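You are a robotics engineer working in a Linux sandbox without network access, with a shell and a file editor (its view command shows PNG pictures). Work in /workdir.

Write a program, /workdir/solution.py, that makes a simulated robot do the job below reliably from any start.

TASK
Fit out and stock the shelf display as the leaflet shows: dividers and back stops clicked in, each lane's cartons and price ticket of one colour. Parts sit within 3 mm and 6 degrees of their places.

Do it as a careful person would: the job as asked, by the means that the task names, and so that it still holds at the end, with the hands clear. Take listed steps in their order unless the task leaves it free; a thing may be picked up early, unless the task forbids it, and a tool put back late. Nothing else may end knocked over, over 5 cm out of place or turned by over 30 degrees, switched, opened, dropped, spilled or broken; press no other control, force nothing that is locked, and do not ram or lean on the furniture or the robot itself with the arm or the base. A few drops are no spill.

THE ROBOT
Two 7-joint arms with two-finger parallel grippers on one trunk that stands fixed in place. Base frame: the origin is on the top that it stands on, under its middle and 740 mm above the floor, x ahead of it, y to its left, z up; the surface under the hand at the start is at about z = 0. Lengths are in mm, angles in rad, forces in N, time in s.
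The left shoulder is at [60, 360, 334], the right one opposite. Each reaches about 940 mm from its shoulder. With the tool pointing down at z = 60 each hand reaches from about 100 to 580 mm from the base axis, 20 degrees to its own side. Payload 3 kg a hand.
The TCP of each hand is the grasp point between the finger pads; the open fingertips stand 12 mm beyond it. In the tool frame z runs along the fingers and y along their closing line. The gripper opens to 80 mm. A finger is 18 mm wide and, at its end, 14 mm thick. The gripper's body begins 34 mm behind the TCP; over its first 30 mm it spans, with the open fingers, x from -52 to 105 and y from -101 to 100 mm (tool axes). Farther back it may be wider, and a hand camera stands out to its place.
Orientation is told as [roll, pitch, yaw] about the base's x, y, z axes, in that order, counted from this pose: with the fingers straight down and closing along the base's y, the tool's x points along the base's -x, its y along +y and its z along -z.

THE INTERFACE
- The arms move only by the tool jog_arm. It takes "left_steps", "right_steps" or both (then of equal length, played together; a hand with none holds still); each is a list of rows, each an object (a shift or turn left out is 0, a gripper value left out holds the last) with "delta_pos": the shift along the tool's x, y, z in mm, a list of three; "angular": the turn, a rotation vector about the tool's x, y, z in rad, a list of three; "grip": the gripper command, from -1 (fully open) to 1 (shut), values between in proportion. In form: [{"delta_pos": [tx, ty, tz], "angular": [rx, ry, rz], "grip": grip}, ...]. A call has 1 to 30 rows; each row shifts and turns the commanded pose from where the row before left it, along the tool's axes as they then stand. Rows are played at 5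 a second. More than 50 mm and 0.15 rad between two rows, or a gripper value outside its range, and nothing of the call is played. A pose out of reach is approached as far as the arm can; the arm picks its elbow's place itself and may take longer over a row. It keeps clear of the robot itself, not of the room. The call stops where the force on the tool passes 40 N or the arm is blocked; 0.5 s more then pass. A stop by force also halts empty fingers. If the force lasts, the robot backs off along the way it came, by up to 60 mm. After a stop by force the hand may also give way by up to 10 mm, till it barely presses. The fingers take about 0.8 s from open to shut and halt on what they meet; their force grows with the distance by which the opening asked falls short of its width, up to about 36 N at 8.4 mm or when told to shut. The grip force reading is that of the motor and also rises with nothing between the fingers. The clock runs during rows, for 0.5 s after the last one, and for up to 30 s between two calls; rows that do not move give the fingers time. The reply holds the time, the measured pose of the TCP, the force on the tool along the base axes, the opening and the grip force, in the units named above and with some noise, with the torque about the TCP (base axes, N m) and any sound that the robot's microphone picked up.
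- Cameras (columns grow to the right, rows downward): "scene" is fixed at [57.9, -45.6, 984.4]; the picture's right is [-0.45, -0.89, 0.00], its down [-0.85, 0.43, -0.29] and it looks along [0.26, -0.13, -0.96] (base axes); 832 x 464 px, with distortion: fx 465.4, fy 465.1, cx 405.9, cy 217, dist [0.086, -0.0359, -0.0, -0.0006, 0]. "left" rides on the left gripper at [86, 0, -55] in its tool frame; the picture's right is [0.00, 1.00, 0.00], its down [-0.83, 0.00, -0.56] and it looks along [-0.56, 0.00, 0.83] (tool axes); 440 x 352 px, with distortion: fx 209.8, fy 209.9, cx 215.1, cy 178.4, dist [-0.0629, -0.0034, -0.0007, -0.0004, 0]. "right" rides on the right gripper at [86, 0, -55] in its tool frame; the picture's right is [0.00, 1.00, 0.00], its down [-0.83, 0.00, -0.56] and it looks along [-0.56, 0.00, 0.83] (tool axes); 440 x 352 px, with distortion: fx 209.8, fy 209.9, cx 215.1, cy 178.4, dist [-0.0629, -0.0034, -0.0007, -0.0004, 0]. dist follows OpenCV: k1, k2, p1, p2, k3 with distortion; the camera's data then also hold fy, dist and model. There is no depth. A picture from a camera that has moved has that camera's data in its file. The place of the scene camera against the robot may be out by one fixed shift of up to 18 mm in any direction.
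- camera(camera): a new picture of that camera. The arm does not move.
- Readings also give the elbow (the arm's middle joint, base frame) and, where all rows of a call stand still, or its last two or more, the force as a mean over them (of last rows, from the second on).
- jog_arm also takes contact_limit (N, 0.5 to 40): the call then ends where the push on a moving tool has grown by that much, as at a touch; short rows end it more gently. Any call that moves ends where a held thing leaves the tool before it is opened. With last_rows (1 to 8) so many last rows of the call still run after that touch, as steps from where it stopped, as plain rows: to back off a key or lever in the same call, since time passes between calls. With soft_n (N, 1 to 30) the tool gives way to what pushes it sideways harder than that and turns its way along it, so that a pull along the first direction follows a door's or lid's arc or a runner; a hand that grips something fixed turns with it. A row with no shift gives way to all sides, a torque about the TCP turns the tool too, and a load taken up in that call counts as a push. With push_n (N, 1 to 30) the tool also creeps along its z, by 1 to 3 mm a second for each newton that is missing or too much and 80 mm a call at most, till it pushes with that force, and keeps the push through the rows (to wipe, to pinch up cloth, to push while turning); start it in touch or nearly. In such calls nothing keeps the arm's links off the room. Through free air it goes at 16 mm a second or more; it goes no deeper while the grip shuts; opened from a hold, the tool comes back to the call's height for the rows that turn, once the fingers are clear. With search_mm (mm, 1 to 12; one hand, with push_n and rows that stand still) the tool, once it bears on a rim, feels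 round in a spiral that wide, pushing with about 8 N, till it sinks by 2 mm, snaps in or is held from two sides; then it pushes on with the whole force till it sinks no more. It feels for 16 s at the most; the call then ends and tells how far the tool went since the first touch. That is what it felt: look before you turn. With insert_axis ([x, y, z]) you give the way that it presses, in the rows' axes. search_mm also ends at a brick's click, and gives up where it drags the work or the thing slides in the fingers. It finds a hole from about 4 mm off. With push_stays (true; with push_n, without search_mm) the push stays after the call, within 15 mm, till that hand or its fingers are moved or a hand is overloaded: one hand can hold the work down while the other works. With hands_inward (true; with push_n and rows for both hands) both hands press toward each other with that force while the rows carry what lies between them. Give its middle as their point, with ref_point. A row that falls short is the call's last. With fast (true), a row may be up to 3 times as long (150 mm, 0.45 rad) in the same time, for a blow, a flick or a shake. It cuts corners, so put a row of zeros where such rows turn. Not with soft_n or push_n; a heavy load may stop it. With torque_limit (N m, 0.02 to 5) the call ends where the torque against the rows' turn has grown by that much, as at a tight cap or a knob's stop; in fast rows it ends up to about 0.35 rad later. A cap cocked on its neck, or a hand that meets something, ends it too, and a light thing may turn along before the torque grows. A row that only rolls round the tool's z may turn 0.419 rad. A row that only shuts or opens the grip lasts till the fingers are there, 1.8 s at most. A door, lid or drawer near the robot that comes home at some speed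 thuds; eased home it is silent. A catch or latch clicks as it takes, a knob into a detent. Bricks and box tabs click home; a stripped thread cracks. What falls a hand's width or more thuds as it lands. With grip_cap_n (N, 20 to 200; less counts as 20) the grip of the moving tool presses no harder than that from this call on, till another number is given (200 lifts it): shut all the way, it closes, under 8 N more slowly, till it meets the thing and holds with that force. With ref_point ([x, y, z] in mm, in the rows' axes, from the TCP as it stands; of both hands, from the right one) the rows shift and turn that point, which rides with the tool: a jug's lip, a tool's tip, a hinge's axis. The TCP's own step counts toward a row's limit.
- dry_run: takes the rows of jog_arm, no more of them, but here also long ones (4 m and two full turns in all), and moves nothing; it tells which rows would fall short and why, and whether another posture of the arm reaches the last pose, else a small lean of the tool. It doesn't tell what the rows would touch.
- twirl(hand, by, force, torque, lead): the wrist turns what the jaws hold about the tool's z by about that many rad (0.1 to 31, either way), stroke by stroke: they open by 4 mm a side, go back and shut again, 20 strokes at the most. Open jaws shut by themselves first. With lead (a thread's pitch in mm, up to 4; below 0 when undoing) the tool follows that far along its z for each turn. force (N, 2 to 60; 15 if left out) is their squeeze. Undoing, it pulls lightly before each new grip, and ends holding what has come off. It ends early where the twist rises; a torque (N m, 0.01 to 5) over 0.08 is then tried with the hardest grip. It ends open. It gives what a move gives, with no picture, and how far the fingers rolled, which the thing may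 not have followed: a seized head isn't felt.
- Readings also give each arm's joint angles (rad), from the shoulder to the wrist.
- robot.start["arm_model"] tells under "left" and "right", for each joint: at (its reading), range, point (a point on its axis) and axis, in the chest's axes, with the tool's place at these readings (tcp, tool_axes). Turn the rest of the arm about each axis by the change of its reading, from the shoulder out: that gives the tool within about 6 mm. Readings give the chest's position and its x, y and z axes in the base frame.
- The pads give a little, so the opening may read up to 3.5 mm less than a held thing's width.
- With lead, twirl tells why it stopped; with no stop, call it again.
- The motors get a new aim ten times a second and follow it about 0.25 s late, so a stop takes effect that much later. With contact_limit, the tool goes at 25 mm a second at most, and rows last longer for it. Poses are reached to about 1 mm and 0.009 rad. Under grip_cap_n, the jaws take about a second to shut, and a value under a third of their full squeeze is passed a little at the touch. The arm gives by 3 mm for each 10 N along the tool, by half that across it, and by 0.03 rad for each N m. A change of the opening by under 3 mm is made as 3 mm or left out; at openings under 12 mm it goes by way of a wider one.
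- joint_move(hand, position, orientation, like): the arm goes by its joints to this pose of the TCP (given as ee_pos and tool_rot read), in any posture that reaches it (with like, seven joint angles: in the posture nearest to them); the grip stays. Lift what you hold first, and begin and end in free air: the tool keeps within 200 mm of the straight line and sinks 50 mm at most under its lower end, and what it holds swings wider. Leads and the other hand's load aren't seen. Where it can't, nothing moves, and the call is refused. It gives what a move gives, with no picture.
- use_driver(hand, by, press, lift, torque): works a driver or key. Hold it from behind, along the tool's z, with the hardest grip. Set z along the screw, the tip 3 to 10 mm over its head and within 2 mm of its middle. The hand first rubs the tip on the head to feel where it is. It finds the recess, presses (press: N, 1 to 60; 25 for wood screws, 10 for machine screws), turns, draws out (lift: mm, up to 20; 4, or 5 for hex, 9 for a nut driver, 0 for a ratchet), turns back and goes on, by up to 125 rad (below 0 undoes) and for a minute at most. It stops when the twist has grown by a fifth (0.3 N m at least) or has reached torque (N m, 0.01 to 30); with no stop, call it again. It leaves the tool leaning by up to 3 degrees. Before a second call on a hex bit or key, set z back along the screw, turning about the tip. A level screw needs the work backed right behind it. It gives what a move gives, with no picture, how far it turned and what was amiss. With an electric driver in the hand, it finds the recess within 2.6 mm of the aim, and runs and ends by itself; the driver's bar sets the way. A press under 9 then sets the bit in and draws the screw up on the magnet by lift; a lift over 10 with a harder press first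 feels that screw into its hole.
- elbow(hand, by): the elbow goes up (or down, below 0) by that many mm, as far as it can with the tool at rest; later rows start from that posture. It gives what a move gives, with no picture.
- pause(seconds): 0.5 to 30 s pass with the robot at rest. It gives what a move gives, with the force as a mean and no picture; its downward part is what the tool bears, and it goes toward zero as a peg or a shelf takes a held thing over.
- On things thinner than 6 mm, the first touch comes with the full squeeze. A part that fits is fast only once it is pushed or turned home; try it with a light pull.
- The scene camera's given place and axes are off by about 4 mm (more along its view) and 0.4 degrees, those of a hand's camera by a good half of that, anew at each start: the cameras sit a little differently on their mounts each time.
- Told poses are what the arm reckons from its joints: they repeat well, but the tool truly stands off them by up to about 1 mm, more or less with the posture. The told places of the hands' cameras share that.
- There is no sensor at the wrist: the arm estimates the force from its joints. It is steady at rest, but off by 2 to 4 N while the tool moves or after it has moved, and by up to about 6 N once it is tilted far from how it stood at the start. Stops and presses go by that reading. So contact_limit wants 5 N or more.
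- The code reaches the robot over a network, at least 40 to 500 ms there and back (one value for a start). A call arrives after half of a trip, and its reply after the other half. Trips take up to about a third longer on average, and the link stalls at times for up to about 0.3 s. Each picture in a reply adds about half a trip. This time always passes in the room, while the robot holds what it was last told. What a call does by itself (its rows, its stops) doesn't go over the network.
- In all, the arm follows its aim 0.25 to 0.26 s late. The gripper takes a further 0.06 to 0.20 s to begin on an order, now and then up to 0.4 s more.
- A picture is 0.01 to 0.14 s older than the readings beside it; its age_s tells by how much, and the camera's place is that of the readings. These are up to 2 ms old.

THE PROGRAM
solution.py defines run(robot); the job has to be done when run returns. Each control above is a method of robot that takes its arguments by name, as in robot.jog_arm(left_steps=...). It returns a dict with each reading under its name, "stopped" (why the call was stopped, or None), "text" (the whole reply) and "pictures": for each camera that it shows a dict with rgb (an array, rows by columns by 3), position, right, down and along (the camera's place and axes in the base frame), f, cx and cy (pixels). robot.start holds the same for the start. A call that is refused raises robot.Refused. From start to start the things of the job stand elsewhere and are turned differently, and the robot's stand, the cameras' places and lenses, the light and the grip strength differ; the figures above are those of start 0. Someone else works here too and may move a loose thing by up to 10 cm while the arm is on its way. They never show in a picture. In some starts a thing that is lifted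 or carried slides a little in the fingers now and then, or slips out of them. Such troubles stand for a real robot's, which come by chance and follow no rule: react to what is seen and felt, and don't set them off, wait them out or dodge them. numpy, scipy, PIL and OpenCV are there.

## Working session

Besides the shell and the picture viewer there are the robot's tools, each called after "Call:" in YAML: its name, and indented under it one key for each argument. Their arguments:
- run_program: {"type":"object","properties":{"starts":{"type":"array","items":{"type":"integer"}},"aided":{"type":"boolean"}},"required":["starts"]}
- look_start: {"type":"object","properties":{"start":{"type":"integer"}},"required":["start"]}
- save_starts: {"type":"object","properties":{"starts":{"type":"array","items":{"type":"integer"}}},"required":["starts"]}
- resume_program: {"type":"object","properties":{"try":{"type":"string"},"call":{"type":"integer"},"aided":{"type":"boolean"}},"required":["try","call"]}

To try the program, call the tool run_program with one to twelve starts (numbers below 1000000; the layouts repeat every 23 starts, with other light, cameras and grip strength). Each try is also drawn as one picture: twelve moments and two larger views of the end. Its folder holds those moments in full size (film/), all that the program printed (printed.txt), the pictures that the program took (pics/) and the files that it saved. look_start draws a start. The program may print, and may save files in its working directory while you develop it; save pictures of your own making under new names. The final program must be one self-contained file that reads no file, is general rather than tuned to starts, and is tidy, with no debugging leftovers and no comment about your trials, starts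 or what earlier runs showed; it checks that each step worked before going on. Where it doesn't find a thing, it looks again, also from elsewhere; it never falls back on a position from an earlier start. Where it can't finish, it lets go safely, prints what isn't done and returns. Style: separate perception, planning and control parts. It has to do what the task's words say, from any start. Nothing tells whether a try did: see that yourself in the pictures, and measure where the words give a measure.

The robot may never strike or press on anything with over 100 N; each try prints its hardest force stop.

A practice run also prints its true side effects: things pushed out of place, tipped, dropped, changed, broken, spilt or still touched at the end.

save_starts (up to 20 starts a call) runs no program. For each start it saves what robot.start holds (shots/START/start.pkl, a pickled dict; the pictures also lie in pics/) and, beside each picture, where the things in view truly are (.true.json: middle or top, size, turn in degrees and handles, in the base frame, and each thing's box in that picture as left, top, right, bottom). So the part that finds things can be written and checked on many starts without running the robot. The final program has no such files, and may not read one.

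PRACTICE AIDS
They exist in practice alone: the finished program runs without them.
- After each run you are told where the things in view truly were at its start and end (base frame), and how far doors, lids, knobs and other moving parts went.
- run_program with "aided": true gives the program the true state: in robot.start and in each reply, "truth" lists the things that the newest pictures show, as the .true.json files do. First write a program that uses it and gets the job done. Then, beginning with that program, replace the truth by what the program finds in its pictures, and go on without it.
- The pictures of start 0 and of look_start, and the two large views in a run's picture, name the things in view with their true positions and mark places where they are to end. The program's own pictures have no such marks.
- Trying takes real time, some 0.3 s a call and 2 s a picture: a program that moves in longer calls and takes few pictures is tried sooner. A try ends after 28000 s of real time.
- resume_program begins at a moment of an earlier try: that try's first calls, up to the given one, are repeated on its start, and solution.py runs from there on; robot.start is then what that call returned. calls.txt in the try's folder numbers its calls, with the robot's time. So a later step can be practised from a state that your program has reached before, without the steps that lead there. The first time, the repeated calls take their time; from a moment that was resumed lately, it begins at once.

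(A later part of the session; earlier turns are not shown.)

```bash
cd /workdir && cat src/e_zwatch.py && cat dev/trace.py dev/hook.py dev/build.sh dev/embed.py dev/tx.sh
```

```text
# =============================================================================
# PERCEPTION: keeping up with what moves
# =============================================================================

ENOUGH_EDGES = 30
FOUND = 0.15  # the least score of a part that is found anew
NEIGHBOURHOOD = 150.0
FREE_STANDING = [(STOP, "purple")] + [(CARTON, colour) for colour in LANE_COLOURS]


@dataclass
class Sighting(Fit):
    """A part's fit, and how well the colours bear it out; that is 0 for pale parts."""
    tint: float

    def is_above(self, match):
        return self.seen >= ENOUGH_EDGES and self.match >= match

    def is_below(self, match):
        return self.seen >= ENOUGH_EDGES and self.match < match

    def is_gone(self):
        return self.is_below(0.25) and self.tint <= 0


class Watch:
    """Keeps what is known of the workplace in step with new pictures."""

    def __init__(self, place):
        self.place = place

    def locate(self, part, views, doubt, free=False):
        """Fits a part near its known pose; one that does not stand squarely, or is `free`, may also tilt."""
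        kind, where, others = part.kind, part.pose, self.place.things([part])
        doubts = (doubt, doubt, 2 * doubt / kind.size[:2].max(), min(doubt, 4.0), *[min(doubt / 35, 0.12)] * 2)
        count = 6 if free or where[2, 2] < 0.99999 else 3
        for _ in range(4 if count == 6 else 1):
            found = fit(part.edges, kind.boxes, where, views, doubts[:count], ALL_MOVES[:count], others)
            where, is_steady = found.pose, not differ(kind, where, found.pose, 1.0, 0.03)
            if is_steady:
                break
        tint = 0.0 if part.colour == "white" else agreement(views, kind, part.colour, where, others)
        return Sighting(where if free else self._settled(kind, where), found.match, found.seen, tint)

    def review(self, part, views):
        """A sighting of a part near where it was put, unless it is seen much better farther off."""
        near, far = self.locate(part, views, 1.5), self.locate(part, views, 5.0, free=True)
        return far if far.is_above(near.match + 0.15) else near

    def _settled(self, kind, where):
        """The pose in which the part rests squarely on what is under it, if that is near."""
        rest, middle = kind.rest_of(where), apply(where, kind.middle)
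        square = flat_pose(0, 0, yaw_of(where @ inverse(rest)), self.place.floor_at(middle) or 0.0) @ rest
        square = shifted(square, (middle - apply(square, kind.middle)) * (1, 1, 0))
        return where if differ(kind, where, square, 1.8, 0.06) else square

    def locate_board(self, board, views, doubt):
        """A board's pose as these pictures give it, its height included; None if they show that it is not there."""
        place, where, fixed = self.place, self.place.boards[board], self.place.fixtures(board)
        if board is not BASE and not fixed:
            return where
        model, others = place.model(board), place.things([board] + fixed)
        near, far = (fit(*model, where, views, (by, by, by / 120, 0.8), LEVEL_MOVES, others) for by in (1.5, doubt))
        found = far if far.match > 1.15 * near.match else near
        if found.seen < 2 * ENOUGH_EDGES:
            return where
        if found.match < 0.3:
            return None
        place.move(board, found.pose)
        return found.pose

    def _find_board(self, board, views):
        """Looks all over for a board that someone has moved; a holder is known by the coloured parts in its clips."""
        place, before = self.place, self.place.boards[board]
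        if board is BASE:
            return find_base(views)
        guesses = [where @ like @ inverse(part.pose) @ before for part in place.fixtures(board) if part.colour != "white"
                   for _, where in find_loose(views, part.kind, part.colour, part.kind.rests[:1], place.holder_height, Boxes())
                   for like in part.kind.likenesses]
        return find_holder(place.model(board), [guess for guess in guesses
                                                if np.all(np.array(apart(before, guess)) < (150, 1.5))], views)

    def locate_held(self, part, held, view, lead):
        """A part's pose in the tool's frame. It counts as having slid down if that matches better by `lead`."""
        (x, y, z), tcp, where = view.tool[:3, :3].T, view.tool[:3, 3], view.tool @ held
        others = self.place.things()

        def fitted(guess, direction, shift, turn):
            moves = np.array([[*direction, 0, 0, 0], [0, 0, 0, *y], [*np.cross(y, direction), 0, 0, 0], [*y, 0, 0, 0],
                              [0, 0, 0, *x], [0, 0, 0, *z]])
            doubts = (shift, turn, 0.9, 0.8, 0.012, 0.012)
            return fit(part.edges, part.kind.boxes, guess, [view], doubts, moves, others, tcp)

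        still = fitted(where, unit(np.cross(y, apply(where, part.kind.middle) - view.eye)), 1.5, 0.02)
        if still.seen < ENOUGH_EDGES:
            return held
        down = unit(y * y[2] - Z)
        slid = max((fitted(shifted(where, by * down), down, 4.0, 0.15) for by in (3, 10, 17)),
                   key=lambda one: one.match * (one.seen >= ENOUGH_EDGES))
        return inverse(view.tool) @ (slid if slid.match > still.match + lead else still).pose

    def locate_offered(self, part, where, view, giving):
        """The pose of a part that the other hand holds out."""
        return fit(part.edges, part.kind.boxes, where, [view], (3, 3, 0.03, 3, 0.03, 0.03), ALL_MOVES, giving).pose

    def surprises(self, view, point):
        """Spots near a point where a picture misses a free-standing part, or shows one where none is known."""
        place = self.place
        spots = [part.middle() for part in place.parts if (part.kind, part.colour) in FREE_STANDING and not part.seat
                 and is_near(part.middle(), point) and self.locate(part, [view], 4.0).is_gone()]
        rest = view.without(Boxes.joined(part.boxes() for part in place.parts).grown(6.0))
        fixtures = (LEAFLET_BOXES.at(place.leaflet) + BASE_BULK.at(place.base) + TRUNK + FOOT_ROOM).grown(15.0)
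        for _, colour in FREE_STANDING:
            patches = cv2.morphologyEx((rest.votes(colour) > 0.8).astype(np.uint8), cv2.MORPH_OPEN, np.ones((7, 7)))
            _, _, stats, centres = cv2.connectedComponentsWithStats(patches)
            for area, centre in zip(stats[1:, cv2.CC_STAT_AREA], centres[1:]):
                spot = view.at_height(centre, 30.0)
                size = area * (np.linalg.norm(spot - view.eye) / view.focal[0]) ** 2
                if (size > 700 and is_near(spot, point) and place.is_open_ground(spot)
                        and not fixtures.blocks(view.eye, spot[None])[0]):
                    spots.append(spot)
        return spots

    def update(self, views, point):
        """Goes by pictures from several sides of a point: finds the boards and the parts there anew."""
        place = self.place
        for board, before in list(place.boards.items()):
            if self.locate_board(board, views, 8.0) is None and (where := self._find_board(board, views)) is not None:
                place.move(board, where)
                place.homes[board] = place.boards[board] @ inverse(before) @ place.homes[board]
        sightings = {part: self.review(part, views) if part.seat else self.locate(part, views, 6.0)
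                     for part in place.parts if is_near(part.middle(), point, 90.0)}
        for part, found in sightings.items():
            if found.is_above(0.45) and (not part.seat or has_strayed(part, found.pose)):
                place.note(part, found.pose)
        doubtful = {part: found for part, found in sightings.items()
                    if found.is_gone() or found.is_below(0.45) and not part.seat and part.colour != "white"}
        unseen = [part for part in place.parts if (part.kind, part.colour) in FREE_STANDING and not part.seat
                  and not (part in sightings and sightings[part].seen >= ENOUGH_EDGES)]
        for part in self._search(views, doubtful, unseen):
            if part in doubtful and doubtful[part].is_gone() and doubtful[part].is_below(0.15):
                place.lose(part)

    def _search(self, views, doubtful, unseen):
        """Looks for lost and doubtful parts wherever no other is known; returns those that were not found."""
        place, sought = self.place, self.place.lost + list(doubtful) + unseen
        known = Boxes.joined(part.boxes() for part in place.parts if part not in doubtful)
        views = [view.without(known.grown(3.0)) for view in views]
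        for kind, colour in dict.fromkeys((part.kind, part.colour) for part in sought):
            for score, where in find_loose(views, kind, colour, kind.rests, place.floor_at, known):
                owners = [part for part in sought if (part.kind, part.colour) == (kind, colour)]
                if not owners or not place.is_open_ground(where[:3, 3]) or kind.boxes.at(where).gap(known) < -3:
                    continue
                part = min(owners, key=lambda one: misplacement(kind, one.pose, where)[0] + 500 * (one in unseen))
                to_beat = 1.3 * doubtful[part].match * doubtful[part].tint if part in doubtful else 0.0
                if score > max(to_beat, FOUND * (1 + (part in unseen))):
                    sought.remove(part)
                    if not part.seat or has_strayed(part, where):
                        place.note(part, where)
        return sought


def is_near(spot, point, more=0.0):
    return np.linalg.norm((spot - point)[:2]) < NEIGHBOURHOOD + more


def has_strayed(part, where):
    """Whether a part that is seen at this pose has left its place; one that is still in its socket is right."""
    return differ(part.kind, part.pose, where, *((4.2, 0.14) if part.kind.rim else (2.7, 0.09)))


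def differ(kind, a, b, distance, angle):
    """Whether two poses of a part lie farther apart than this."""
    return bool(np.any(np.array(misplacement(kind, a, b)) > (distance, angle)))


# ---- development tracing (not part of the final program) ----
import pickle as _pk
def _P(T): return np.array([*T[:3,3],np.degrees(yaw_of(T)),np.degrees(np.arccos(min(T[2,2],1)))]).round(1)
def _D(T): return np.array([*T[:3,3],*np.degrees(rotvec_of(T[:3,:3]))]).round(1)
_LOG=open('trace.txt','w'); _J=[None]; _STATES={}
def note(*a):
    r=_J[0].rig.robot if _J[0] else None
    print(f"{r.n:4d} {r.last['t']:6.1f}" if r else '',*a,file=_LOG,flush=True)
_KINDS={k.name:k for k in (DIVIDER,STOP,FENCE,CARTON,TICKET,HEADER)}
_TN={'divider':'divider','back stop':'stop','fence':'fence','carton':'carton','ticket':'ticket','header':'header'}
def _truth(part,where,reach=150):
    T=[t for t in (_J[0].rig.robot.truth or []) if _TN.get(part.kind.name,'base') in t['name']]
    m=apply(where,part.kind.middle)
    if not T: return ''
    t=min(T,key=lambda t:np.linalg.norm(np.array(t['centre'])-m)); d=np.array(t['centre'])-m
    if np.linalg.norm(d)>reach: return ''
    dy=(t['yaw']-np.degrees(yaw_of(where))+90)%180-90
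    return f"| true {d.round(1)} dyaw {dy:.0f} tilt {t.get('tilt')}/{np.degrees(np.arccos(min(where[2,2],1))):.0f}"
def _wrap(cls,name,after=None,before=None):
    f=getattr(cls,name)
    def g(self,*a,**k):
        m=before(self,*a,**k) if before else None
        r=f(self,*a,**k)
        if after: after(self,m,r,*a,**k)
        return r
    setattr(cls,name,g)
def _acc(a): return f"{a.hand} c{a.cost:.1f} w{a.grasp.width:.0f} o{a.opening:.1f} tip{apply(a.grasp.tool,(0,0,12)).round(0)} lean{np.degrees(np.arccos(min(1,-a.tools[-1][2,2]))):.0f} n{len(a.tools)} h{a.height:.0f} q{a.joints[0].round(1)}"
def _state():
    j=_J[0]; d=dict(j.place.__dict__)
    for key in('parts','lost'): d[key]=[(p.kind.name,p.colour,p.pose,SEATS.index(p.seat) if p.seat else None) for p in d[key]]
    for key in('boards','homes'): d[key]={b.name:T for b,T in d[key].items()}
    _STATES[j.rig.robot.n]=dict(place=d,mount=j.rig.mount); _pk.dump(_STATES,open('states.pkl','wb'))
def _carry(self,c,*a):
    _state(); TAG[0]=c.source.part.name
    note(f"CARRY {c.source.part.name} {_P(c.source.where)} -> {_P(c.target.where)} {'seat' if c.target.seat else 'rest'} {'HANDOVER' if c.handover else ''} cost {c.cost:.1f}\n      take {_acc(c.take)}\n      leave {_acc(c.leave)}")
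_wrap(Handler,'carry',before=_carry); _wrap(Handler,'drag',before=_carry)
_wrap(Job,'__init__',after=lambda s,m,r,*a:_J.__setitem__(0,s))
_wrap(Job,'look_again',before=lambda s,p:(_state(),note('LOOK AGAIN',p.round(),[q.name for q in s.place.lost])))
_wrap(Job,'survey',after=lambda s,m,r:note('SURVEYED',s.place.lanes,len(s.place.parts),_P(s.place.base)))
_wrap(Watch,'locate',before=lambda s,p,*a,**k:p.pose,after=lambda s,m,r,p,v,doubt,*a,**k:(doubt!=4.0 or r.is_gone()) and note(f"  locate{doubt:.0f}{'F' if k.get('free') else ''} {p.name} {_P(m)[:2]} {_D(inverse(m)@r.pose)} m{r.match:.2f} n{r.seen} t{r.tint:.1f} v{len(v)}",_truth(p,r.pose)))
_wrap(Watch,'_find_board',after=lambda s,m,r,b,*a:note('  FIND',b.name,None if r is None else _P(r),_LAST[0]))
_wrap(Watch,'locate_board',before=lambda s,b,*a:s.place.boards[b],after=lambda s,m,r,b,*a:note('  '+b.name,None if r is None else _D(inverse(m)@r),_LAST[0]))
_wrap(Watch,'locate_held',after=lambda s,m,r,p,h,v,*a:note('  held',_D(r@inverse(h)),_LAST[1:],_truth(p,v.tool@r)))
_wrap(Watch,'locate_offered',after=lambda s,m,r,p,w,*a:note('  offered',_D(inverse(w)@r),_LAST[0],_truth(p,r)))
_wrap(Watch,'update',before=lambda s,*a:{p:(p.pose,p.seat,p in s.place.lost) for p in s.place.parts+s.place.lost},after=lambda s,m,r,*a:[note('  CHANGED',p.name,_P(p.pose),'lost' if p in s.place.lost else 'unseated' if o[1] and not p.seat else '',_truth(p,p.pose)) for p,o in m.items() if (p in s.place.lost)!=o[2] or p.seat is not o[1] or differ(p.kind,p.pose,o[0],3,.1)])
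_wrap(Watch,'surprises',after=lambda s,m,r,*a:r and note('  SURPRISE',np.round(r).tolist()))
_wrap(Handler,'leave',before=lambda s,st,a:s.arms.hold.tries and note('  RELEAVE',_P(st.where),_acc(a)))
_wrap(Setback,'__init__',after=lambda s,m,r,*a:(note('SETBACK',a[0]),_SB.append(a[0])))
_fit=fit; _LAST=['','']
def fit(*a,**k):
    r=_fit(*a,**k); _LAST[:]=[f'm{r.match:.2f} n{r.seen}',*_LAST[1:][-3:],round(float(r.match),2)]; return r
_GOAL=[None]
_wrap(Handler,'_insert',before=lambda s,t,st:_GOAL.__setitem__(0,(t[-1],st)),after=lambda s,m,r,*a:_GOAL.__setitem__(0,None))
def _jog(s,m,r,h,*a,**k):
    st=(s.reply['stopped'] or '').replace('stopped in ','').replace('the force on the tool changed by as much as was asked; the commanded pose now lies on the row\'s line, as far along as the tool got','touch')
    extra=[x for x in s.reply['text'].split('chest axes')[-1].split('\n')[1:] if x.startswith('heard')]
    if _GOAL[0]:
        g,station=_GOAL[0]; e=station.where[:3,:3].T@(s.tool(h)[:3,3]-g[:3,3])
        if e[2]<station.rim+3 or st: note('   ins',e.round(1),s.force(h),{x:y for x,y in k.items() if x in('push_n','search_mm')} or '',st,extra or '')
    elif st or extra: note('   jog',s.tool(h)[:3,3],s.force(h),st,extra or '')
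_wrap(Rig,'jog',after=_jog)
_wrap(Rig,'set_fingers',after=lambda s,m,r,h,o,**k:(o==0 or s.reply['stopped']) and note('  shut',s.opening(h),s.reply[h+'_gripper_force'],s.force(h),s.reply['stopped'] or ''))
_print=print
def print(*a,**k):
    if 'file' in k: return _print(*a,**k)
    if str(a[0]).startswith('Not done'): _LEFT.append(a[0])
    if not isinstance(a[0],Setback): note('PRINT',*a)
_LEFT=[]; _SB=[]
class _Cap(Exception): pass
def _att(s,*a):
    if len(_SB)>_CAP[0]: raise _Cap()
_CAP=[14]
_wrap(Job,'attempt',before=_att)
def restore(job,state):
    d=dict(state['place'])
    for key in('parts','lost'): d[key]=[Part(_KINDS[k],c,T,None if s is None else SEATS[s]) for k,c,T,s in d[key]]
    for key in('boards','homes'): d[key]={b:d[key][b.name] for b in (BASE,RACK,TRAY)}
    job.place.__dict__.update(d); job.rig.mount=state['mount']


import pickle as _pk, time as _tm, traceback as _tb
np.set_printoptions(precision=1,suppress=True,linewidth=170)
class _Rec:
    def __init__(s,r):
        s._r=r; s.start=r.start; s.Refused=r.Refused; s.last=r.start; s.shots=[]; s.n=0; s.log=[]; s.truth=r.start.get('truth')
        if not all(h in (r.start.get('pictures') or {}) for h in HANDS):
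            s.start=s.last=dict(r.pause(seconds=0.5)); s.start['pictures']={h:r.camera(camera=h)['pictures'][h] for h in HANDS}; s.n=3
        for h in HANDS: s._keep(h,s.start)
    def _keep(s,c,r):
        d=dict(r['pictures'][c]); d['rgb']=cv2.imencode('.png',d['rgb'])[1]; d.update(cam=c,truth=r.get('truth'),call=s.n,tag=TAG[0],read={k:v for k,v in s.last.items() if k not in('pictures','truth')}); s.shots.append(d)
    def __getattr__(s,k):
        f=getattr(s._r,k)
        def g(**a):
            try: r=f(**a)
            except s.Refused as e: print('refused',s.n,k,str(e)[:200],np.round(a.get('like',0),2)); raise
            s.n+=1
            if k=='camera': s._keep(a['camera'],r); s.truth=r.get('truth')
            elif k!='dry_run': s.last=r; s.log.append((s.n,k,a,{k:v for k,v in r.items() if k not in('pictures','truth')}))
            return r
        return g
TAG=['']
_run=run
def run(robot):
    rec=_Rec(robot); t0=_tm.time(); c0=_tm.process_time()
    try: _run(rec)
    except _Cap: _print('CAPPED')
    except Exception: _print(_tb.format_exc()[-700:])
    finally:
        _pk.dump(rec.shots,open('shots.pkl','wb')); _pk.dump(rec.log,open('log.pkl','wb')); _print('real %.0f cpu %.0f sim %.0f calls %d setbacks %d open %d'%(_tm.time()-t0,_tm.process_time()-c0,rec.last['t'],rec.n,len(_SB),len(_LEFT)))
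#!/bin/bash
# build.sh [extra.py ...]  -> development build with tracing
cd /workdir; cat src/*.py dev/trace.py "$@" dev/hook.py > solution.py; python3 -m py_compile solution.py && echo built
# python dev/embed.py FILE.pkl  -> prints code that defines SAVED
import sys,base64,zlib
print("\nimport pickle as _p,base64 as _b,zlib as _z\nSAVED=_p.loads(_z.decompress(_b.b64decode(%r)))"%base64.b64encode(zlib.compress(open(sys.argv[1],'rb').read())).decode())
#!/bin/bash
# tx.sh RUN START FROM TO [grep -v pattern]
awk -v a=$3 -v b=$4 '{ if ($1+0>0) n=$1+0; if (n>=a && n<=b) print }' /workdir/runs/$(printf %03d $1)_start$2*/trace.txt | grep -v "${5:-zzzz}" | sed -E 's/ +/ /g; s/\[ /[/g; s/ \]/]/g; s/\. / /g; s/array//g' | cut -c1-${W:-170}
```

```bash
cd /workdir && for s in 6 7 8 9 11 12 15 17 18 19 20 22; do echo "== $s"; grep -E "SETBACK|CHANGED|FIND" runs/025_start$s/trace.txt | cut -c1-150; done
```

```text
== 6
 441  861.8 SETBACK the orange carton is not seen to stand as it was put
 454  884.1   CHANGED header [393.3 155.1   8.  -92.6   0. ]  | true [-3.3 -1.1  0.5] dyaw 1 tilt 0/0
 697 1346.8 SETBACK the orange ticket did not go home
 707 1365.1 SETBACK the orange ticket did not go home
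 719 1387.8 SETBACK the orange ticket did not go home
 726 1399.3 SETBACK the orange ticket needs another way down
== 7
 345  649.4 SETBACK something has moved
 372  700.4 SETBACK something has moved
 844 1534.8 SETBACK the orange ticket did not go home
 863 1586.2 SETBACK the orange ticket is not seen to stand as it was put
 877 1609.3   CHANGED orange ticket [ 287.1 -355.1    8.  -100.5    0. ]  | true [ 3.9 -0.9  0. ] dyaw 0 tilt 14/0
 946 1728.8   CHANGED orange ticket [ 208.6 -139.8    6.6   90.2    2.5] unseated | true [ -9.9  -0.1 -12.6] dyaw -0 tilt 61/2
 953 1749.2 SETBACK the orange ticket needs another grasp
 965 1767.2   CHANGED orange ticket [ 209.8 -139.3    6.5   90.1    4.9]  | true [-10.5  -0.6 -12.4] dyaw -0 tilt 61/5
== 8
 266  468.2 SETBACK the back stop needs another grasp
 376  667.8 SETBACK the right arm was stopped (right hand): the held thing left the tool; the commanded pose is now the measured one
 376  667.8 SETBACK the fence slipped out of the fingers
 393  696.2   CHANGED fence [ 422.9 -337.1    1.5   96.6   90. ]  | true [-0.8 -1.1  4.5] dyaw 1 tilt 89/90
 652 1142.7 SETBACK the orange carton slipped out of the fingers
 659 1154.8   CHANGED orange carton [ 110.2 -176.7   17.   106.8   90. ]  | true [-0.5  0.1 -0. ] dyaw 0 tilt 90/90
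 824 1460.5 SETBACK the orange ticket needs another way down
 918 1636.9   CHANGED fence [ 422.2 -338.2    4.7   97.6   88.9]  | true [-0.1 -0.2  0.9] dyaw 0 tilt 89/89
== 9
 245  513.7 SETBACK the back stop needs another grasp
 756 1544.4 SETBACK the orange ticket did not go home
 773 1580.8 SETBACK the orange ticket did not go home
 790 1615.6 SETBACK the orange ticket did not go home
 807 1652.4 SETBACK the orange ticket did not go home
 858 1759.8 SETBACK the orange ticket did not go home
 875 1795.2 SETBACK the orange ticket did not go home
== 11
 256  481.9 SETBACK the back stop is not seen where it was
 266  502.0   CHANGED back stop [ 342.1 -431.1    8.   -97.5    0. ]  
 724 1294.3 SETBACK the orange ticket did not go home
 733 1310.0 SETBACK the orange ticket did not go home
 744 1328.7 SETBACK the orange ticket did not go home
 757 1352.3 SETBACK the orange ticket did not go home
 799 1440.7 SETBACK the orange ticket needs another way down
== 12
  40   99.6 SETBACK the divider slipped out of the fingers
  57  132.1   CHANGED divider [ 311.5  313.3    8.  -100.3    0. ]  | true [0.5 0.7 0. ] dyaw 0 tilt 0/0
 248  551.1 SETBACK the back stop did not go home
 253  558.1 SETBACK the back stop needs another way down
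 263  577.0 SETBACK the back stop needs another way down
 280  655.5 SETBACK the back stop did not go home
 284  663.6 SETBACK the back stop needs another way down
 304  704.3 SETBACK the back stop is not seen where it was
 316  731.3   CHANGED back stop [225.  -10.7   0.   -2.4   0. ]  
 439  975.3 SETBACK something has moved
 464 1027.8 SETBACK the fence needs another way down
 468 1038.3 SETBACK something has moved
 699 1498.1 SETBACK the blue carton slipped out of the fingers
 706 1510.5   CHANGED blue carton [ 129.8 -464.     0.    73.7    0. ]  | true [ 0.2 -1.   0. ] dyaw 0 tilt 0/0
 762 1616.5 SETBACK the right arm was stopped (right hand): the held thing left the tool; the commanded pose is now the measured one
 762 1616.5 SETBACK the orange carton slipped out of the fingers
 770 1633.5   CHANGED orange carton [ 443.  -207.1   17.   133.9   90. ]  | true [-1.9  1.4  4. ] dyaw 1 tilt 90/90
 923 1936.5   CHANGED orange carton [ 441.  -205.8   20.1  134.6   90. ]  | true [ 0.5 -0.2  0.9] dyaw 0 tilt 90/90
== 15
 327  605.8 SETBACK something has moved
 347  647.1 SETBACK something has moved
 373  726.0 SETBACK the fence did not go home
 574 1102.9 SETBACK the blue carton slipped out of the fingers
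 582 1118.0   CHANGED blue carton [ 446.5 -516.8    0.   129.7    0. ]  | true [ 0.5 -0.2  0. ] dyaw 0 tilt 0/0
 822 1545.7 SETBACK the orange ticket did not go home
 839 1576.2 SETBACK the orange ticket did not go home
 856 1607.2 SETBACK the orange ticket did not go home
 873 1638.1 SETBACK the orange ticket did not go home
 880 1651.7 SETBACK the orange ticket needs another way down
 891 1691.4 SETBACK the orange ticket did not go home
 896 1698.7 SETBACK the orange ticket needs another way down
 921 1739.2 SETBACK the orange ticket needs another grasp
 927 1749.4 SETBACK the orange ticket is not seen where it was
 964 1817.7 SETBACK the fingers missed the orange ticket
1033 1950.5 SETBACK the orange ticket is not seen where it was
== 17
 467  828.1 SETBACK the orange carton is not seen to stand as it was put
== 18
== 19
 277  503.7 SETBACK the back stop cannot be passed on as it is held
 574 1024.6 SETBACK something has moved
 596 1069.3 SETBACK something has moved
 628 1128.2 SETBACK the blue carton is not seen to stand as it was put
 644 1158.7   CHANGED blue carton [478.3  -3.2   0.   32.8   0. ]  | true [0.7 0.2 0. ] dyaw 0 tilt 0/0
 669 1206.8 SETBACK the blue carton did not go home
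 682 1227.0 SETBACK the blue carton did not go home
 860 1537.6 SETBACK something has moved
 919 1666.6 SETBACK the orange ticket did not go home
 929 1683.1 SETBACK the orange ticket did not go home
 939 1699.7 SETBACK the orange ticket did not go home
 948 1715.0 SETBACK the orange ticket did not go home
 954 1723.6 SETBACK the orange ticket needs another way down
 964 1770.8 SETBACK the orange ticket did not go home
 979 1798.1 SETBACK the orange ticket is not seen to stand as it was put
 994 1825.4   CHANGED orange ticket [ 258.  -402.7    8.   -91.5    0. ]  | true [4.  0.7 0. ] dyaw -1 tilt 14/0
 997 1832.7 SETBACK the orange ticket needs another grasp
== 20
== 22
 363  680.7 SETBACK something has moved
 462  870.5 SETBACK something has moved
 477  906.9 SETBACK something has moved
```

```bash
cd /workdir && for s in 6 7 9 11 15 19; do echo "== $s"; grep -A2 -E "CARRY .*ticket" runs/025_start$s/trace.txt | grep -v "^--" | sed -E 's/ +/ /g; s/\[ /[/g; s/ \]/]/g; s/\. / /g' | paste - - - | cut -c1-330 | head -4; done
```

```text
== 6
 604 1164.3 CARRY blue ticket [223.6 -390.7 8 -87.6 0.] -> [218 -73.4 7 90.2 0.] seat cost 5.2	 take left c2.2 w48 o62.0 tip[0 0 22.] lean14 n2 h140 q[0.9 1.1 0.9 1 -0.5 1.4 -1.6]	 leave left c1.4 w48 o62.0 tip[0 0 22.] lean14 n2 h140 q[1.6 -0.1 -0.3 2.5 -0.4 0.6 1.6]
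 640 1235.7 CARRY green ticket [220.5 -315.7 8 -88 0.] -> [218.8 -206 7 -89.3 0.] seat cost 6.2	 take left c3.6 w48 o62.0 tip[0 4 22.] lean4 n3 h140 q[0.6 1 0.9 1.5 -1.3 0.6 -1.]	 leave left c1.0 w48 o62.0 tip[0 4 22.] lean4 n2 h140 q[1 0.3 0.3 2.1 -0.2 0.8 -1.7]
 673 1297.4 CARRY orange ticket [226.7 -465.6 8 -87.6 0.] -> [217.4 -139.4 7 90.4 0.] seat cost 7.8	 take right c0.7 w48 o62.0 tip[0 0 22.] lean58 n2 h140 q[-0.1 -0.1 -0.2 2.7 -0.3 1.6 -0.1]	 leave right c4.7 w48 o51.2 tip[0 0 22.] lean58 n3 h140 q[0.6 -0.2 0.7 2.6 -0.8 1 -1.6]
 741 1439.7 CARRY orange ticket [271.5 -388.6 8 -87.6 0.] -> [216.7 -140.3 7 90.1 0.] seat cost 5.0	 take left c1.4 w48 o62.0 tip[0 0 16.] lean14 n2 h140 q[0.9 1.1 0.7 0.8 -0.4 1.4 1.4]	 leave left c2.5 w48 o50.4 tip[0 0 16.] lean14 n2 h140 q[1 0.1 0.3 2.3 -0.4 0.7 -1.5]
== 7
 749 1353.0 CARRY blue ticket [231.9 -421.4 8 -99.9 0.] -> [216.1 -74.2 7 90.2 0.] seat cost 6.1	 take right c1.2 w48 o62.0 tip[0 0 22.] lean40 n2 h140 q[-0.2 -0.4 -0.1 2.9 -0.1 1.4 -0.]	 leave right c2.9 w48 o62.0 tip[0 0 22.] lean40 n2 h140 q[1.3 -0.5 0.1 3 -1.1 0.8 -1.]
 781 1421.4 CARRY green ticket [244.4 -347.4 8 -101.7 0.] -> [216.6 -206.1 7 -89.8 0.] seat cost 5.5	 take left c3.3 w48 o62.0 tip[0 0 22.] lean4 n3 h140 q[0.7 1.1 0.9 1.3 -1.3 0.6 -1.3]	 leave left c1.1 w48 o62.0 tip[0 0 22.] lean4 n2 h140 q[1 0.3 0.3 2.1 -0.2 0.8 -1.7]
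 817 1483.7 CARRY orange ticket [219.1 -495.3 8 -99.9 0.] -> [216.3 -139.7 7 90.3 0.] seat cost 7.8	 take right c0.7 w48 o62.0 tip[0 0 22.] lean58 n2 h140 q[-0.3 -0.1 -0.2 2.7 -0.2 1.6 -0.1]	 leave right c4.7 w48 o51.2 tip[0 0 22.] lean58 n3 h140 q[0.5 -0.2 0.7 2.6 -0.8 1 -1.5]
 877 1609.3 CARRY orange ticket [287.1 -355.1 8 -100.5 0.] -> [216.2 -140.7 7 90.3 0.] seat cost 4.4	 take left c0.8 w48 o62.0 tip[0 0 16.] lean8 n2 h140 q[0.9 0.9 0.6 1.1 -0.4 1.3 1.2]	 leave left c2.6 w48 o50.4 tip[0 0 16.] lean8 n2 h140 q[1 0.1 0.3 2.3 -0.3 0.7 -1.6]
== 9
 613 1234.9 CARRY blue ticket [126.5 -614.1 8 -76.6 0.] -> [270.1 -246.4 7 -85.6 0.] seat cost 8.9	 take right c3.4 w48 o58.0 tip[0 0 16.] lean14 n3 h140 q[-1.4 -0.2 -0.4 2.7 -2.4 -0.5 -2.6]	 leave right c4.7 w48 o62.0 tip[0 0 16.] lean14 n3 h140 q[0.1 -0.5 0.2 2.9 -2.5 -0.2 -0.4]
 650 1317.9 CARRY green ticket [109.1 -541.1 8 -76.6 0.] -> [190.5 -675.9 8 -76.6 0.] rest cost 17.5	 take right c3.1 w3 o17.0 tip[0 0 16.] lean30 n2 h90 q[0.7 1.4 -1.7 2.9 1 1.8 -0.9]	 leave right c1.2 w3 o17.0 tip[0 0 16.] lean30 n2 h140 q[-0.9 -0.1 -0.3 2.5 0 1.2 0.1]
 687 1402.5 CARRY green ticket [190.8 -676.3 8 -76.7 0.] -> [279.4 -378.2 7 94.3 0.] seat cost 7.6	 take right c0.9 w48 o62.0 tip[0 -4 17.] lean14 n2 h140 q[-0.9 -0.4 -0.2 2.8 -0.5 0.8 -1.]	 leave right c5.1 w48 o62.0 tip[0 -4 17.] lean14 n3 h140 q[0.8 -0.3 -0.7 2.7 2.7 -0.5 0.4]
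 724 1475.3 CARRY orange ticket [144.1 -687.4 8 -76.7 0.] -> [274.4 -312.9 7 -85.6 0.] seat cost 9.4	 take right c1.5 w48 o62.0 tip[0 0 16.] lean8 n2 h140 q[-1.2 -0.4 -0.2 2.9 0.1 0.7 1.5]	 leave right c7.1 w48 o50.4 tip[0 0 16.] lean8 n3 h140 q[0.4 -0.4 0 2.9 2.7 -0.3 0.8]
== 11
 631 1131.1 CARRY blue ticket [232.9 -414.2 8 -92.1 0.] -> [216.1 -73.7 7 90.4 0.] seat cost 6.2	 take right c1.3 w48 o62.0 tip[0 0 22.] lean40 n2 h140 q[-0.1 -0.4 -0 2.9 -0.1 1.4 -0.1]	 leave right c2.9 w48 o62.0 tip[0 0 22.] lean40 n2 h140 q[1.3 -0.5 0 3 -1.1 0.8 -1.]
 662 1181.7 CARRY green ticket [235.4 -339.4 8 -92.2 0.] -> [216.7 -206.4 7 -89.7 0.] seat cost 5.9	 take left c3.7 w48 o62.0 tip[0 0 22.] lean4 n3 h140 q[0.6 1.2 1.2 1.4 -1.6 0.8 -1.1]	 leave left c1.1 w48 o62.0 tip[0 0 22.] lean4 n2 h140 q[1 0.3 0.3 2.1 -0.2 0.8 -1.7]
 699 1246.8 CARRY orange ticket [230.7 -489.2 8 -91.9 0.] -> [216.4 -140.2 7 90.5 0.] seat cost 7.8	 take right c0.7 w48 o62.0 tip[0 0 22.] lean58 n2 h140 q[-0.2 -0.1 -0.2 2.7 -0.3 1.6 -0.2]	 leave right c4.8 w48 o51.2 tip[0 0 22.] lean58 n3 h140 q[0.5 -0.2 0.7 2.7 -0.8 1 -1.6]
 777 1392.0 CARRY orange ticket [281 -415.6 8 -91.8 0.] -> [216.6 -140.2 7 90.3 0.] seat cost 11.0	 take right c1.1 w48 o62.0 tip[0 0 16.] lean30 n2 h140 q[-0.1 -0.4 -0.1 2.8 -0.1 1.2 -3.2]	 leave right c6.1 w48 o50.4 tip[0 0 16.] lean30 n3 h90 q[2.6 0.6 -1.5 2.5 -2.7 -0.4 -2.4]
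== 15
 719 1348.6 CARRY blue ticket [144.7 -621.6 8 -93.4 0.] -> [272.2 -274 7 -89.5 0.] seat cost 9.1	 take right c3.3 w48 o58.0 tip[0 0 16.] lean14 n3 h140 q[-1.7 -0.2 0 2.8 -2.1 -0.5 -2.6]	 leave right c4.9 w48 o62.0 tip[0 0 16.] lean14 n3 h140 q[0 -0.5 0.2 2.9 -2.5 -0.2 -0.3]
 756 1416.8 CARRY green ticket [149.2 -546.7 8 -93.4 0.] -> [273.1 -406.9 7 90.5 0.] seat cost 9.3	 take right c3.3 w48 o62.0 tip[0 -4 17.] lean14 n3 h140 q[-0.9 -0.3 0.3 2.9 2.1 -0.4 -2.7]	 leave right c4.4 w48 o62.0 tip[0 -4 17.] lean14 n3 h140 q[0.6 -0.4 -0.3 2.8 2.7 -0.5 0.6]
 789 1483.8 CARRY orange ticket [140.2 -696.5 8 -93.4 0.] -> [272.5 -341 7 90.6 0.] seat cost 9.3	 take right c1.1 w48 o62.0 tip[0 0 16.] lean8 n2 h140 q[-1 -0.4 -0.4 2.8 -0.4 0.8 -0.9]	 leave right c7.2 w48 o50.4 tip[0 0 16.] lean8 n3 h140 q[0.3 -0.5 0 2.9 2.7 -0.2 0.7]
 912 1724.1 CARRY orange ticket [425.8 -85.7 0.1 -45 3.2] -> [272.5 -341.2 7 -89.4 0.] seat cost 6.7	 take left c1.2 w48 o62.0 tip[0 0 22.] lean1 n2 h140 q[1.9 0.5 -1 2.1 0.5 0.9 -1.8]	 leave left c4.4 w48 o50.4 tip[0 0 22.] lean4 n2 h140 q[0.8 0.8 0.8 1.4 -0.7 1.2 -1.5]
== 19
 773 1375.9 CARRY blue ticket [214.3 -402.7 8 -90 0.] -> [215.8 -74.9 7 90.4 0.] seat cost 6.0	 take left c2.9 w48 o62.0 tip[0 0 22.] lean14 n2 h140 q[0.9 1.3 1.1 0.8 -0.8 1.5 -1.6]	 leave left c1.4 w48 o62.0 tip[0 0 22.] lean14 n2 h140 q[1.6 -0.1 -0.3 2.5 -0.4 0.7 1.6]
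 809 1436.2 CARRY green ticket [214.3 -327.7 8 -90 0.] -> [262.3 -402.7 8 -90 0.] rest cost 18.0	 take left c3.4 w48 o62.0 tip[0 0 22.] lean4 n2 h140 q[0.5 1.1 1.3 1.4 -1 1.4 -1.3]	 leave left c2.4 w48 o62.0 tip[0 0 22.] lean4 n2 h140 q[0.9 1.2 1 0.7 -0.9 1.5 -1.6]
 841 1499.2 CARRY green ticket [262.1 -403.4 8 -90 0.] -> [217.3 -206.4 7 90.6 0.] seat cost 6.2	 take left c3.5 w48 o62.0 tip[0 0 16.] lean8 n2 h140 q[1 1.2 0.7 0.7 -0.5 1.4 1.4]	 leave left c1.7 w48 o62.0 tip[0 0 16.] lean8 n2 h140 q[1 0.3 0.4 2.1 -0.3 0.8 -1.6]
 894 1620.7 CARRY orange ticket [214.4 -478 8 -90.7 0.] -> [215.4 -141.4 7 90.5 0.] seat cost 8.0	 take right c0.7 w48 o62.0 tip[0 0 22.] lean58 n2 h140 q[-0.1 -0.2 -0.2 2.7 -0.3 1.6 -0.2]	 leave right c4.9 w48 o51.2 tip[0 0 22.] lean58 n3 h140 q[0.5 -0.2 0.8 2.7 -0.8 0.9 -1.6]
```

```bash
cd /workdir && cat src/b_robot.py
```

```text
# =============================================================================
# THE ROBOT'S BODY: kinematics and shape
# =============================================================================

HANDS = ("left", "right")
SHOULDER = {"left": np.array([60.0, 360.0, 334.0]), "right": np.array([60.0, -360.0, 334.0])}
JOINT_SIGN = {"left": np.array([-1.0, 1, -1, 1, -1, 1, -1]), "right": np.ones(7)}
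MIRROR = {"left": np.array([1.0, -1, 1]), "right": np.ones(3)}
JOINT_LOW = np.array([-2.862, -1.728, -2.862, 0.105, -2.862, -0.576, -3.648])
JOINT_HIGH = np.array([2.862, 1.728, 2.862, 3.037, 2.862, 2.7, 2.077])
UPPER_ARM = np.array([82.5, 0.0, 316.0])
FOREARM = np.array([-82.5, 0.0, 384.0])
WRIST_TO_TCP = np.array([-88.0, 0.0, 207.0])
FULL_OPENING = 80.0
FINGER_REACH = 12.0

# Spheres (x, y, z, radius) that wrap the right arm's links, in the frames of link_frames().
LINK_SPHERES = [
    [(0, 0, -300, 76), (0, 0, -240, 66), (-70, 30, -290, 72), (-70, -30, -290, 72)],
    [(0, -74, 0, 58), (0, -30, -10, 60), (0, -30, -65, 58), (0, -8, -120, 58), (0, 0, -170, 58)],
    [(0, 74, 0, 58), (0, 30, 10, 60), (0, 30, 65, 58), (0, 8, 120, 58), (0, 0, 170, 58)],
    [(0, 0, 216, 58), (20, 10, 260, 58), (82, 60, 316, 54), (70, 20, 305, 56)],
    [(0, -20, 0, 56), (0, -60, 0, 54), (-45, -25, 35, 58), (-82, 0, 75, 58), (-82, 0, 120, 58)],
    [(0, 0, -220, 58), (0, 45, -180, 52), (0, 78, -135, 42), (0, 88, -95, 42), (0, 85, -50, 45), (0, 78, 0, 54)],
    [(0, 0, 0, 56), (-45, 0, 0, 54), (-88, 0, -42, 52), (-88, 0, 0, 50), (-88, 0, 40, 50)],
    [(0, 0, -130, 50), (0, 68, -125, 36), (0, -68, -125, 36)]
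    + [(0, y, z, 38) for y in (-72, -24, 24, 72) for z in (-90, -60)]
    + [(55, 0, -95, 25), (86, 0, -62, 26), (0, 40, -12, 26), (0, -40, -12, 26)],
]
SPHERE_LINK = np.concatenate([[link] * len(spheres) for link, spheres in enumerate(LINK_SPHERES)])
SPHERES = np.concatenate(LINK_SPHERES).astype(float)
HAND_LINK = 7
TRUNK = (Boxes.spanning((-70, 80, -45, 45, 0, 110))
         + Boxes.spanning((-30, 30, -25, 25, 0, 1200)).at(pose((0, 0, 100), rot_y(-0.22))))

# The robot keeps its hands out of a drum round each arm's foot.
FOOT_ROOM = Boxes.joined(Boxes.spanning((-103, 103, -20, 20, 0, 150)).at(flat_pose(*SHOULDER[hand][:2], k * np.pi / 8))
                         for hand in HANDS for k in range(8))

PALM = Boxes.spanning((-23, 23, -103, 103, -50, -34), (-31, 31, -103, 103, -112, -50), (-53, -30, -19, 19, -81, -43),
                      (74, 108, -14, 14, -81, -48), (28, 80, -8, 8, -100, -68), (-48, 48, -92, 92, -160, -112))


# A finger's lengths from its tip on: half its width, its near and far side from the pad's face, and its span along z.
FINGER = ((9, 0, 14.5, (9, 12)), (9, 0, 15.8, (4.5, 9)), (9, 0, 17.5, (-3, 4.5)), (9.5, 6, 19.3, (-9, -3)),
          (10, 10, 24, (-16, -9)), (11, 4, 28, (-34, -16)))


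def finger_boxes(opening):
    inner = opening / 2
    return Boxes.spanning(*[(-half, half, side * (inner + near), side * (inner + far), *span) for side in (-1, 1)
                            for half, near, far, span in FINGER])


def hand_boxes(opening):
    return PALM + finger_boxes(opening)


def link_frames(hand, joints):
    """(origin, axes) of the foot and the seven links, for one posture or an array of them."""
    q = np.asarray(joints, float) * JOINT_SIGN[hand]
    shoulder = np.broadcast_to(SHOULDER[hand], q.shape[:-1] + (3,))
    r1 = rot_z(q[..., 0])
    r2 = r1 @ rot_y(q[..., 1])
    r3 = r2 @ rot_z(q[..., 2])
    r4 = r3 @ rot_y(q[..., 3])
    r5 = r4 @ rot_z(q[..., 4])
    r6 = r5 @ rot_y(q[..., 5])
    elbow = shoulder + r3 @ UPPER_ARM
    wrist = elbow + r4 @ FOREARM
    return [(shoulder, rot_z(0 * q[..., 0])), (shoulder, r1), (shoulder, r2), (shoulder, r3), (elbow, r4),
            (wrist, r5), (wrist, r6), (wrist + r6 @ WRIST_TO_TCP, r6 @ rot_z(q[..., 6]))]


def tool_pose(hand, joints):
    return pose(*link_frames(hand, joints)[HAND_LINK])


def sphere_places(hand, joints, load=None):
    """Middles of the arm's spheres, followed by those of the load (given in the tool's frame)."""
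    frames = link_frames(hand, joints)
    local = [SPHERES[SPHERE_LINK == link, :3] * MIRROR[hand] for link in range(len(frames))]
    if load is not None:
        local[HAND_LINK] = np.vstack([local[HAND_LINK], load[:, :3]])
    return np.concatenate([origin[..., None, :] + points @ np.swapaxes(axes, -1, -2)
                           for (origin, axes), points in zip(frames, local)], -2)


def postures(hand, tool, count=72, margin=0.06):
    """All postures that reach the tool pose, sampled along the last joint."""
    sign = JOINT_SIGN[hand]
    q7 = np.linspace(JOINT_LOW[6] + margin + 1e-6, JOINT_HIGH[6] - margin - 1e-6, count) * sign[6]
    r6 = tool[:3, :3] @ rot_z(-q7)
    wrist = tool[:3, 3] - SHOULDER[hand] - r6 @ WRIST_TO_TCP
    upper, fore = np.linalg.norm(UPPER_ARM), np.linalg.norm(FOREARM)
    cosine = ((wrist ** 2).sum(1) - upper ** 2 - fore ** 2) / (2 * upper * fore)
    q4 = np.arccos(np.clip(cosine, -1, 1)) + np.arcsin(UPPER_ARM[0] / upper) - np.arcsin(FOREARM[0] / fore)
    from_forearm = -(FOREARM + rot_y(-q4) @ UPPER_ARM)
    from_wrist = -np.einsum("nji,nj->ni", r6, wrist)
    ratio = from_forearm[:, 2] / np.hypot(from_wrist[:, 0], from_wrist[:, 2])
    possible = (cosine < 0.985) & (np.abs(ratio) < 1)
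    found = []
    for wrist_side in (1, -1):
        q6 = wrap(wrist_side * np.arccos(np.clip(ratio, -1, 1)) - np.arctan2(from_wrist[:, 0], from_wrist[:, 2]))
        turned = np.einsum("nij,nj->ni", rot_y(q6), from_wrist)
        q5 = wrap(np.arctan2(from_forearm[:, 1], from_forearm[:, 0]) - np.arctan2(turned[:, 1], turned[:, 0]))
        r3 = r6 @ rot_y(-q6) @ rot_z(-q5) @ rot_y(-q4)
        for side in (1, -1):
            q1 = np.arctan2(side * r3[:, 1, 2], side * r3[:, 0, 2])
            q2 = side * np.arccos(np.clip(r3[:, 2, 2], -1, 1))
            q3 = np.arctan2(side * r3[:, 2, 1], -side * r3[:, 2, 0])
            q = np.stack([q1, q2, q3, q4, q5, q6, q7], 1) * sign
            found.append(q[possible & (limit_margin(q) >= margin)])
    return np.vstack(found)


def limit_margin(joints):
    return np.minimum(joints - JOINT_LOW, JOINT_HIGH - joints).min(-1)


def jacobian(hand, frames):
    """Tool shift (in units of 300 mm) and turn for each joint's turn: shape (..., 6, 7)."""
    levers = np.stack([frames[HAND_LINK][0] - origin for origin, _ in frames[1:]], -1) / 300.0
    axes = np.stack([axes[..., :, 1 if k % 2 else 2] for k, (_, axes) in enumerate(frames[1:])], -1) * JOINT_SIGN[hand]
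    return np.concatenate([np.cross(axes, levers, axis=-2), axes], -2)


def follow(hand, joints, tool, rounds=6):
    """The postures that reach a nearby tool pose with the least change, and whether they do."""
    joints = np.array(joints, float)
    for _ in range(rounds + 1):
        frames = link_frames(hand, joints)
        place, axes = frames[HAND_LINK]
        error = np.concatenate([(tool[:3, 3] - place) / 300.0, axial(tool[:3, :3] @ np.swapaxes(axes, -1, -2))], -1)
        if np.abs(error).max() < 1e-3:
            break
        jac = jacobian(hand, frames)
        square = jac @ np.swapaxes(jac, -1, -2) + 1e-4 * np.eye(6)
        joints += np.clip((np.swapaxes(jac, -1, -2) @ np.linalg.solve(square, error[..., None]))[..., 0], -0.4, 0.4)
    return joints, np.abs(error).max(-1) < 3e-3
```

```bash
cd /workdir && cat dev/calls.py; python3 dev/calls.py 25 9 742 758 q | cut -c1-220; python3 dev/calls.py 25 9 630 646 q | cut -c1-220
```

```text
# calls.py RUN START FROM TO : what each call did
exec(open('/workdir/dev/load.py').read())
r,s,a,b=map(int,sys.argv[1:5])
for n,k,arg,rep in log((r,s)):
    if a<=n<=b:
        h=arg.get('hand') or ('left' if 'left_steps' in arg else 'right')
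        st=(rep['stopped'] or '').replace('the force on the tool changed by as much as was asked; the commanded pose now lies on the row\'s line, as far along as the tool got','touch')
        print(n,k[:3],h[0],np.round(rep[h+'_ee_pos'],1),np.round(rep[h+'_force'],0),rep[h+'_finger_gap'],{x[:5]:y for x,y in arg.items() if x in('push_n','search_mm','soft_n')} or '',st[-110:],np.round(rep[h+'_joint angles'],1) if len(sys.argv)>5 else '')
742 joi r [ 330.7 -299.7  199.2] [ 3. -1. -1.] 47.6   [ 0.4 -0.4  0.   2.9  2.7 -0.3  0.8]
744 jog r [ 297.3 -307.5  123.5] [0. 0. 1.] 47.6   [ 0.4 -0.2  0.1  2.9  2.6 -0.1  0.9]
746 jog r [ 297.5 -307.5  123.7] [-1.  0.  1.] 47.6   [ 0.4 -0.2  0.1  2.9  2.6 -0.2  0.9]
747 jog r [ 292.1 -307.8  111.6] [-0.  1.  1.] 47.6   [ 0.2 -0.1  0.3  2.9  2.6 -0.1  0.9]
748 jog r [ 287.9 -309.5  102.7] [0. 0. 1.] 47.6   [ 0.2 -0.1  0.2  2.9  2.6 -0.1  0.9]
749 jog r [ 282.1 -309.9   91.6] [0. 1. 1.] 47.6   [-0.2 -0.   0.7  2.9  2.5 -0.1  1. ]
750 jog r [ 279.2 -311.3   80.1] [0. 1. 0.] 47.6   [-0.9 -0.1  1.5  3.   2.2 -0.   1.5]
751 jog r [ 275.7 -312.2   74.2] [ 0.  0. -0.] 47.6   [-0.9 -0.2  1.6  3.   2.1  0.1  1.7]
752 jog r [ 275.7 -312.1   74.2] [ 0.  0. -0.] 47.6   [-0.9 -0.2  1.6  3.   2.1  0.1  1.7]
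753 jog r [ 275.7 -312.1   74.2] [-0.  0. -0.] 47.6   [-0.9 -0.2  1.6  3.   2.1  0.1  1.7]
754 jog r [ 275.7 -312.1   74.2] [ 0.  0. -0.] 47.6   [-0.9 -0.2  1.6  3.   2.1  0.1  1.7]
755 jog r [ 275.7 -312.1   74.2] [-0.  0. -0.] 47.6   [-0.9 -0.2  1.6  3.   2.1  0.1  1.7]
756 jog r [ 275.7 -312.1   74.2] [-0.  0. -0.] 47.6   [-0.9 -0.2  1.6  3.   2.1  0.1  1.7]
757 jog r [ 273.9 -312.1   89.5] [ 0. -1. -2.] 47.6   [-0.8 -0.   1.1  2.9  2.9 -0.1  0.6]
758 jog r [ 293.6 -305.2  246.6] [ 1. -0. -3.] 47.6   [ 0.5 -0.6 -0.1  2.8  2.9 -0.6  0.6]
630 joi r [ 423.3 -396.9  286.3] [ 1.  0. -0.] 47.6   [-0.4 -0.5  0.1  2.7 -2.4 -0.3 -1.2]
631 joi r [ 319.5 -217.6  201.1] [ 2. -1. -0.] 47.6   [ 0.1 -0.5  0.2  3.  -2.3 -0.2 -0.6]
633 jog r [ 287.4 -234.4  123.2] [ 1. -0.  0.] 47.6   [ 0.1 -0.2  0.1  3.  -2.3 -0.  -0.6]
635 jog r [ 288.2 -235.3  123.6] [ 1.  0. -0.] 47.6   [ 0.2 -0.2  0.1  3.  -2.3 -0.  -0.6]
636 jog r [ 283.  -236.6  112.5] [2. 0. 1.] 47.6   [ 0.2 -0.2  0.1  3.  -2.4  0.  -0.6]
637 jog r [ 280.  -239.5  102.3] [1. 2. 0.] 47.6   [ 0.2 -0.1  0.1  3.  -2.4  0.  -0.6]
638 jog r [ 274.3 -241.2   91.3] [ 2. -0. -0.] 47.6   [ 0.2 -0.1  0.1  3.  -2.3  0.  -0.6]
639 jog r [ 270.4 -244.3   79.9] [ 2. -1.  1.] 47.6   [ 0.2 -0.   0.1  3.  -2.4  0.1 -0.6]
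640 jog r [ 267.  -246.8   69.8] [ 1. -1.  1.] 47.6   [ 0.2  0.   0.1  2.9 -2.4  0.1 -0.5]
641 jog r [ 266.3 -246.5   57.9] [ 0. -2.  1.] 47.6   [ 0.2  0.1  0.1  2.9 -2.4  0.1 -0.5]
642 jog r [ 266.  -246.5   46.2] [-0. -0.  0.] 47.6   [ 0.2  0.1  0.1  2.9 -2.5  0.2 -0.3]
643 jog r [ 266.1 -246.8   43. ] [ 0. -1. -0.] 47.6   [ 0.2  0.1  0.2  2.9 -2.6  0.2 -0.3]
644 jog r [ 266.4 -246.7   34.8] [-0. -1.  4.] 47.6  stopped in row 7 (right hand): touch [ 0.2  0.2  0.2  2.9 -2.6  0.2 -0.3]
645 jog r [ 266.4 -246.6   34.8] [-0. -0.  0.] 61.6   [ 0.2  0.2  0.2  2.9 -2.6  0.2 -0.3]
646 jog r [ 266.  -246.6   59.9] [ 1.  1. -2.] 61.6   [ 0.2  0.1  0.1  2.9 -2.5  0.1 -0.4]
```

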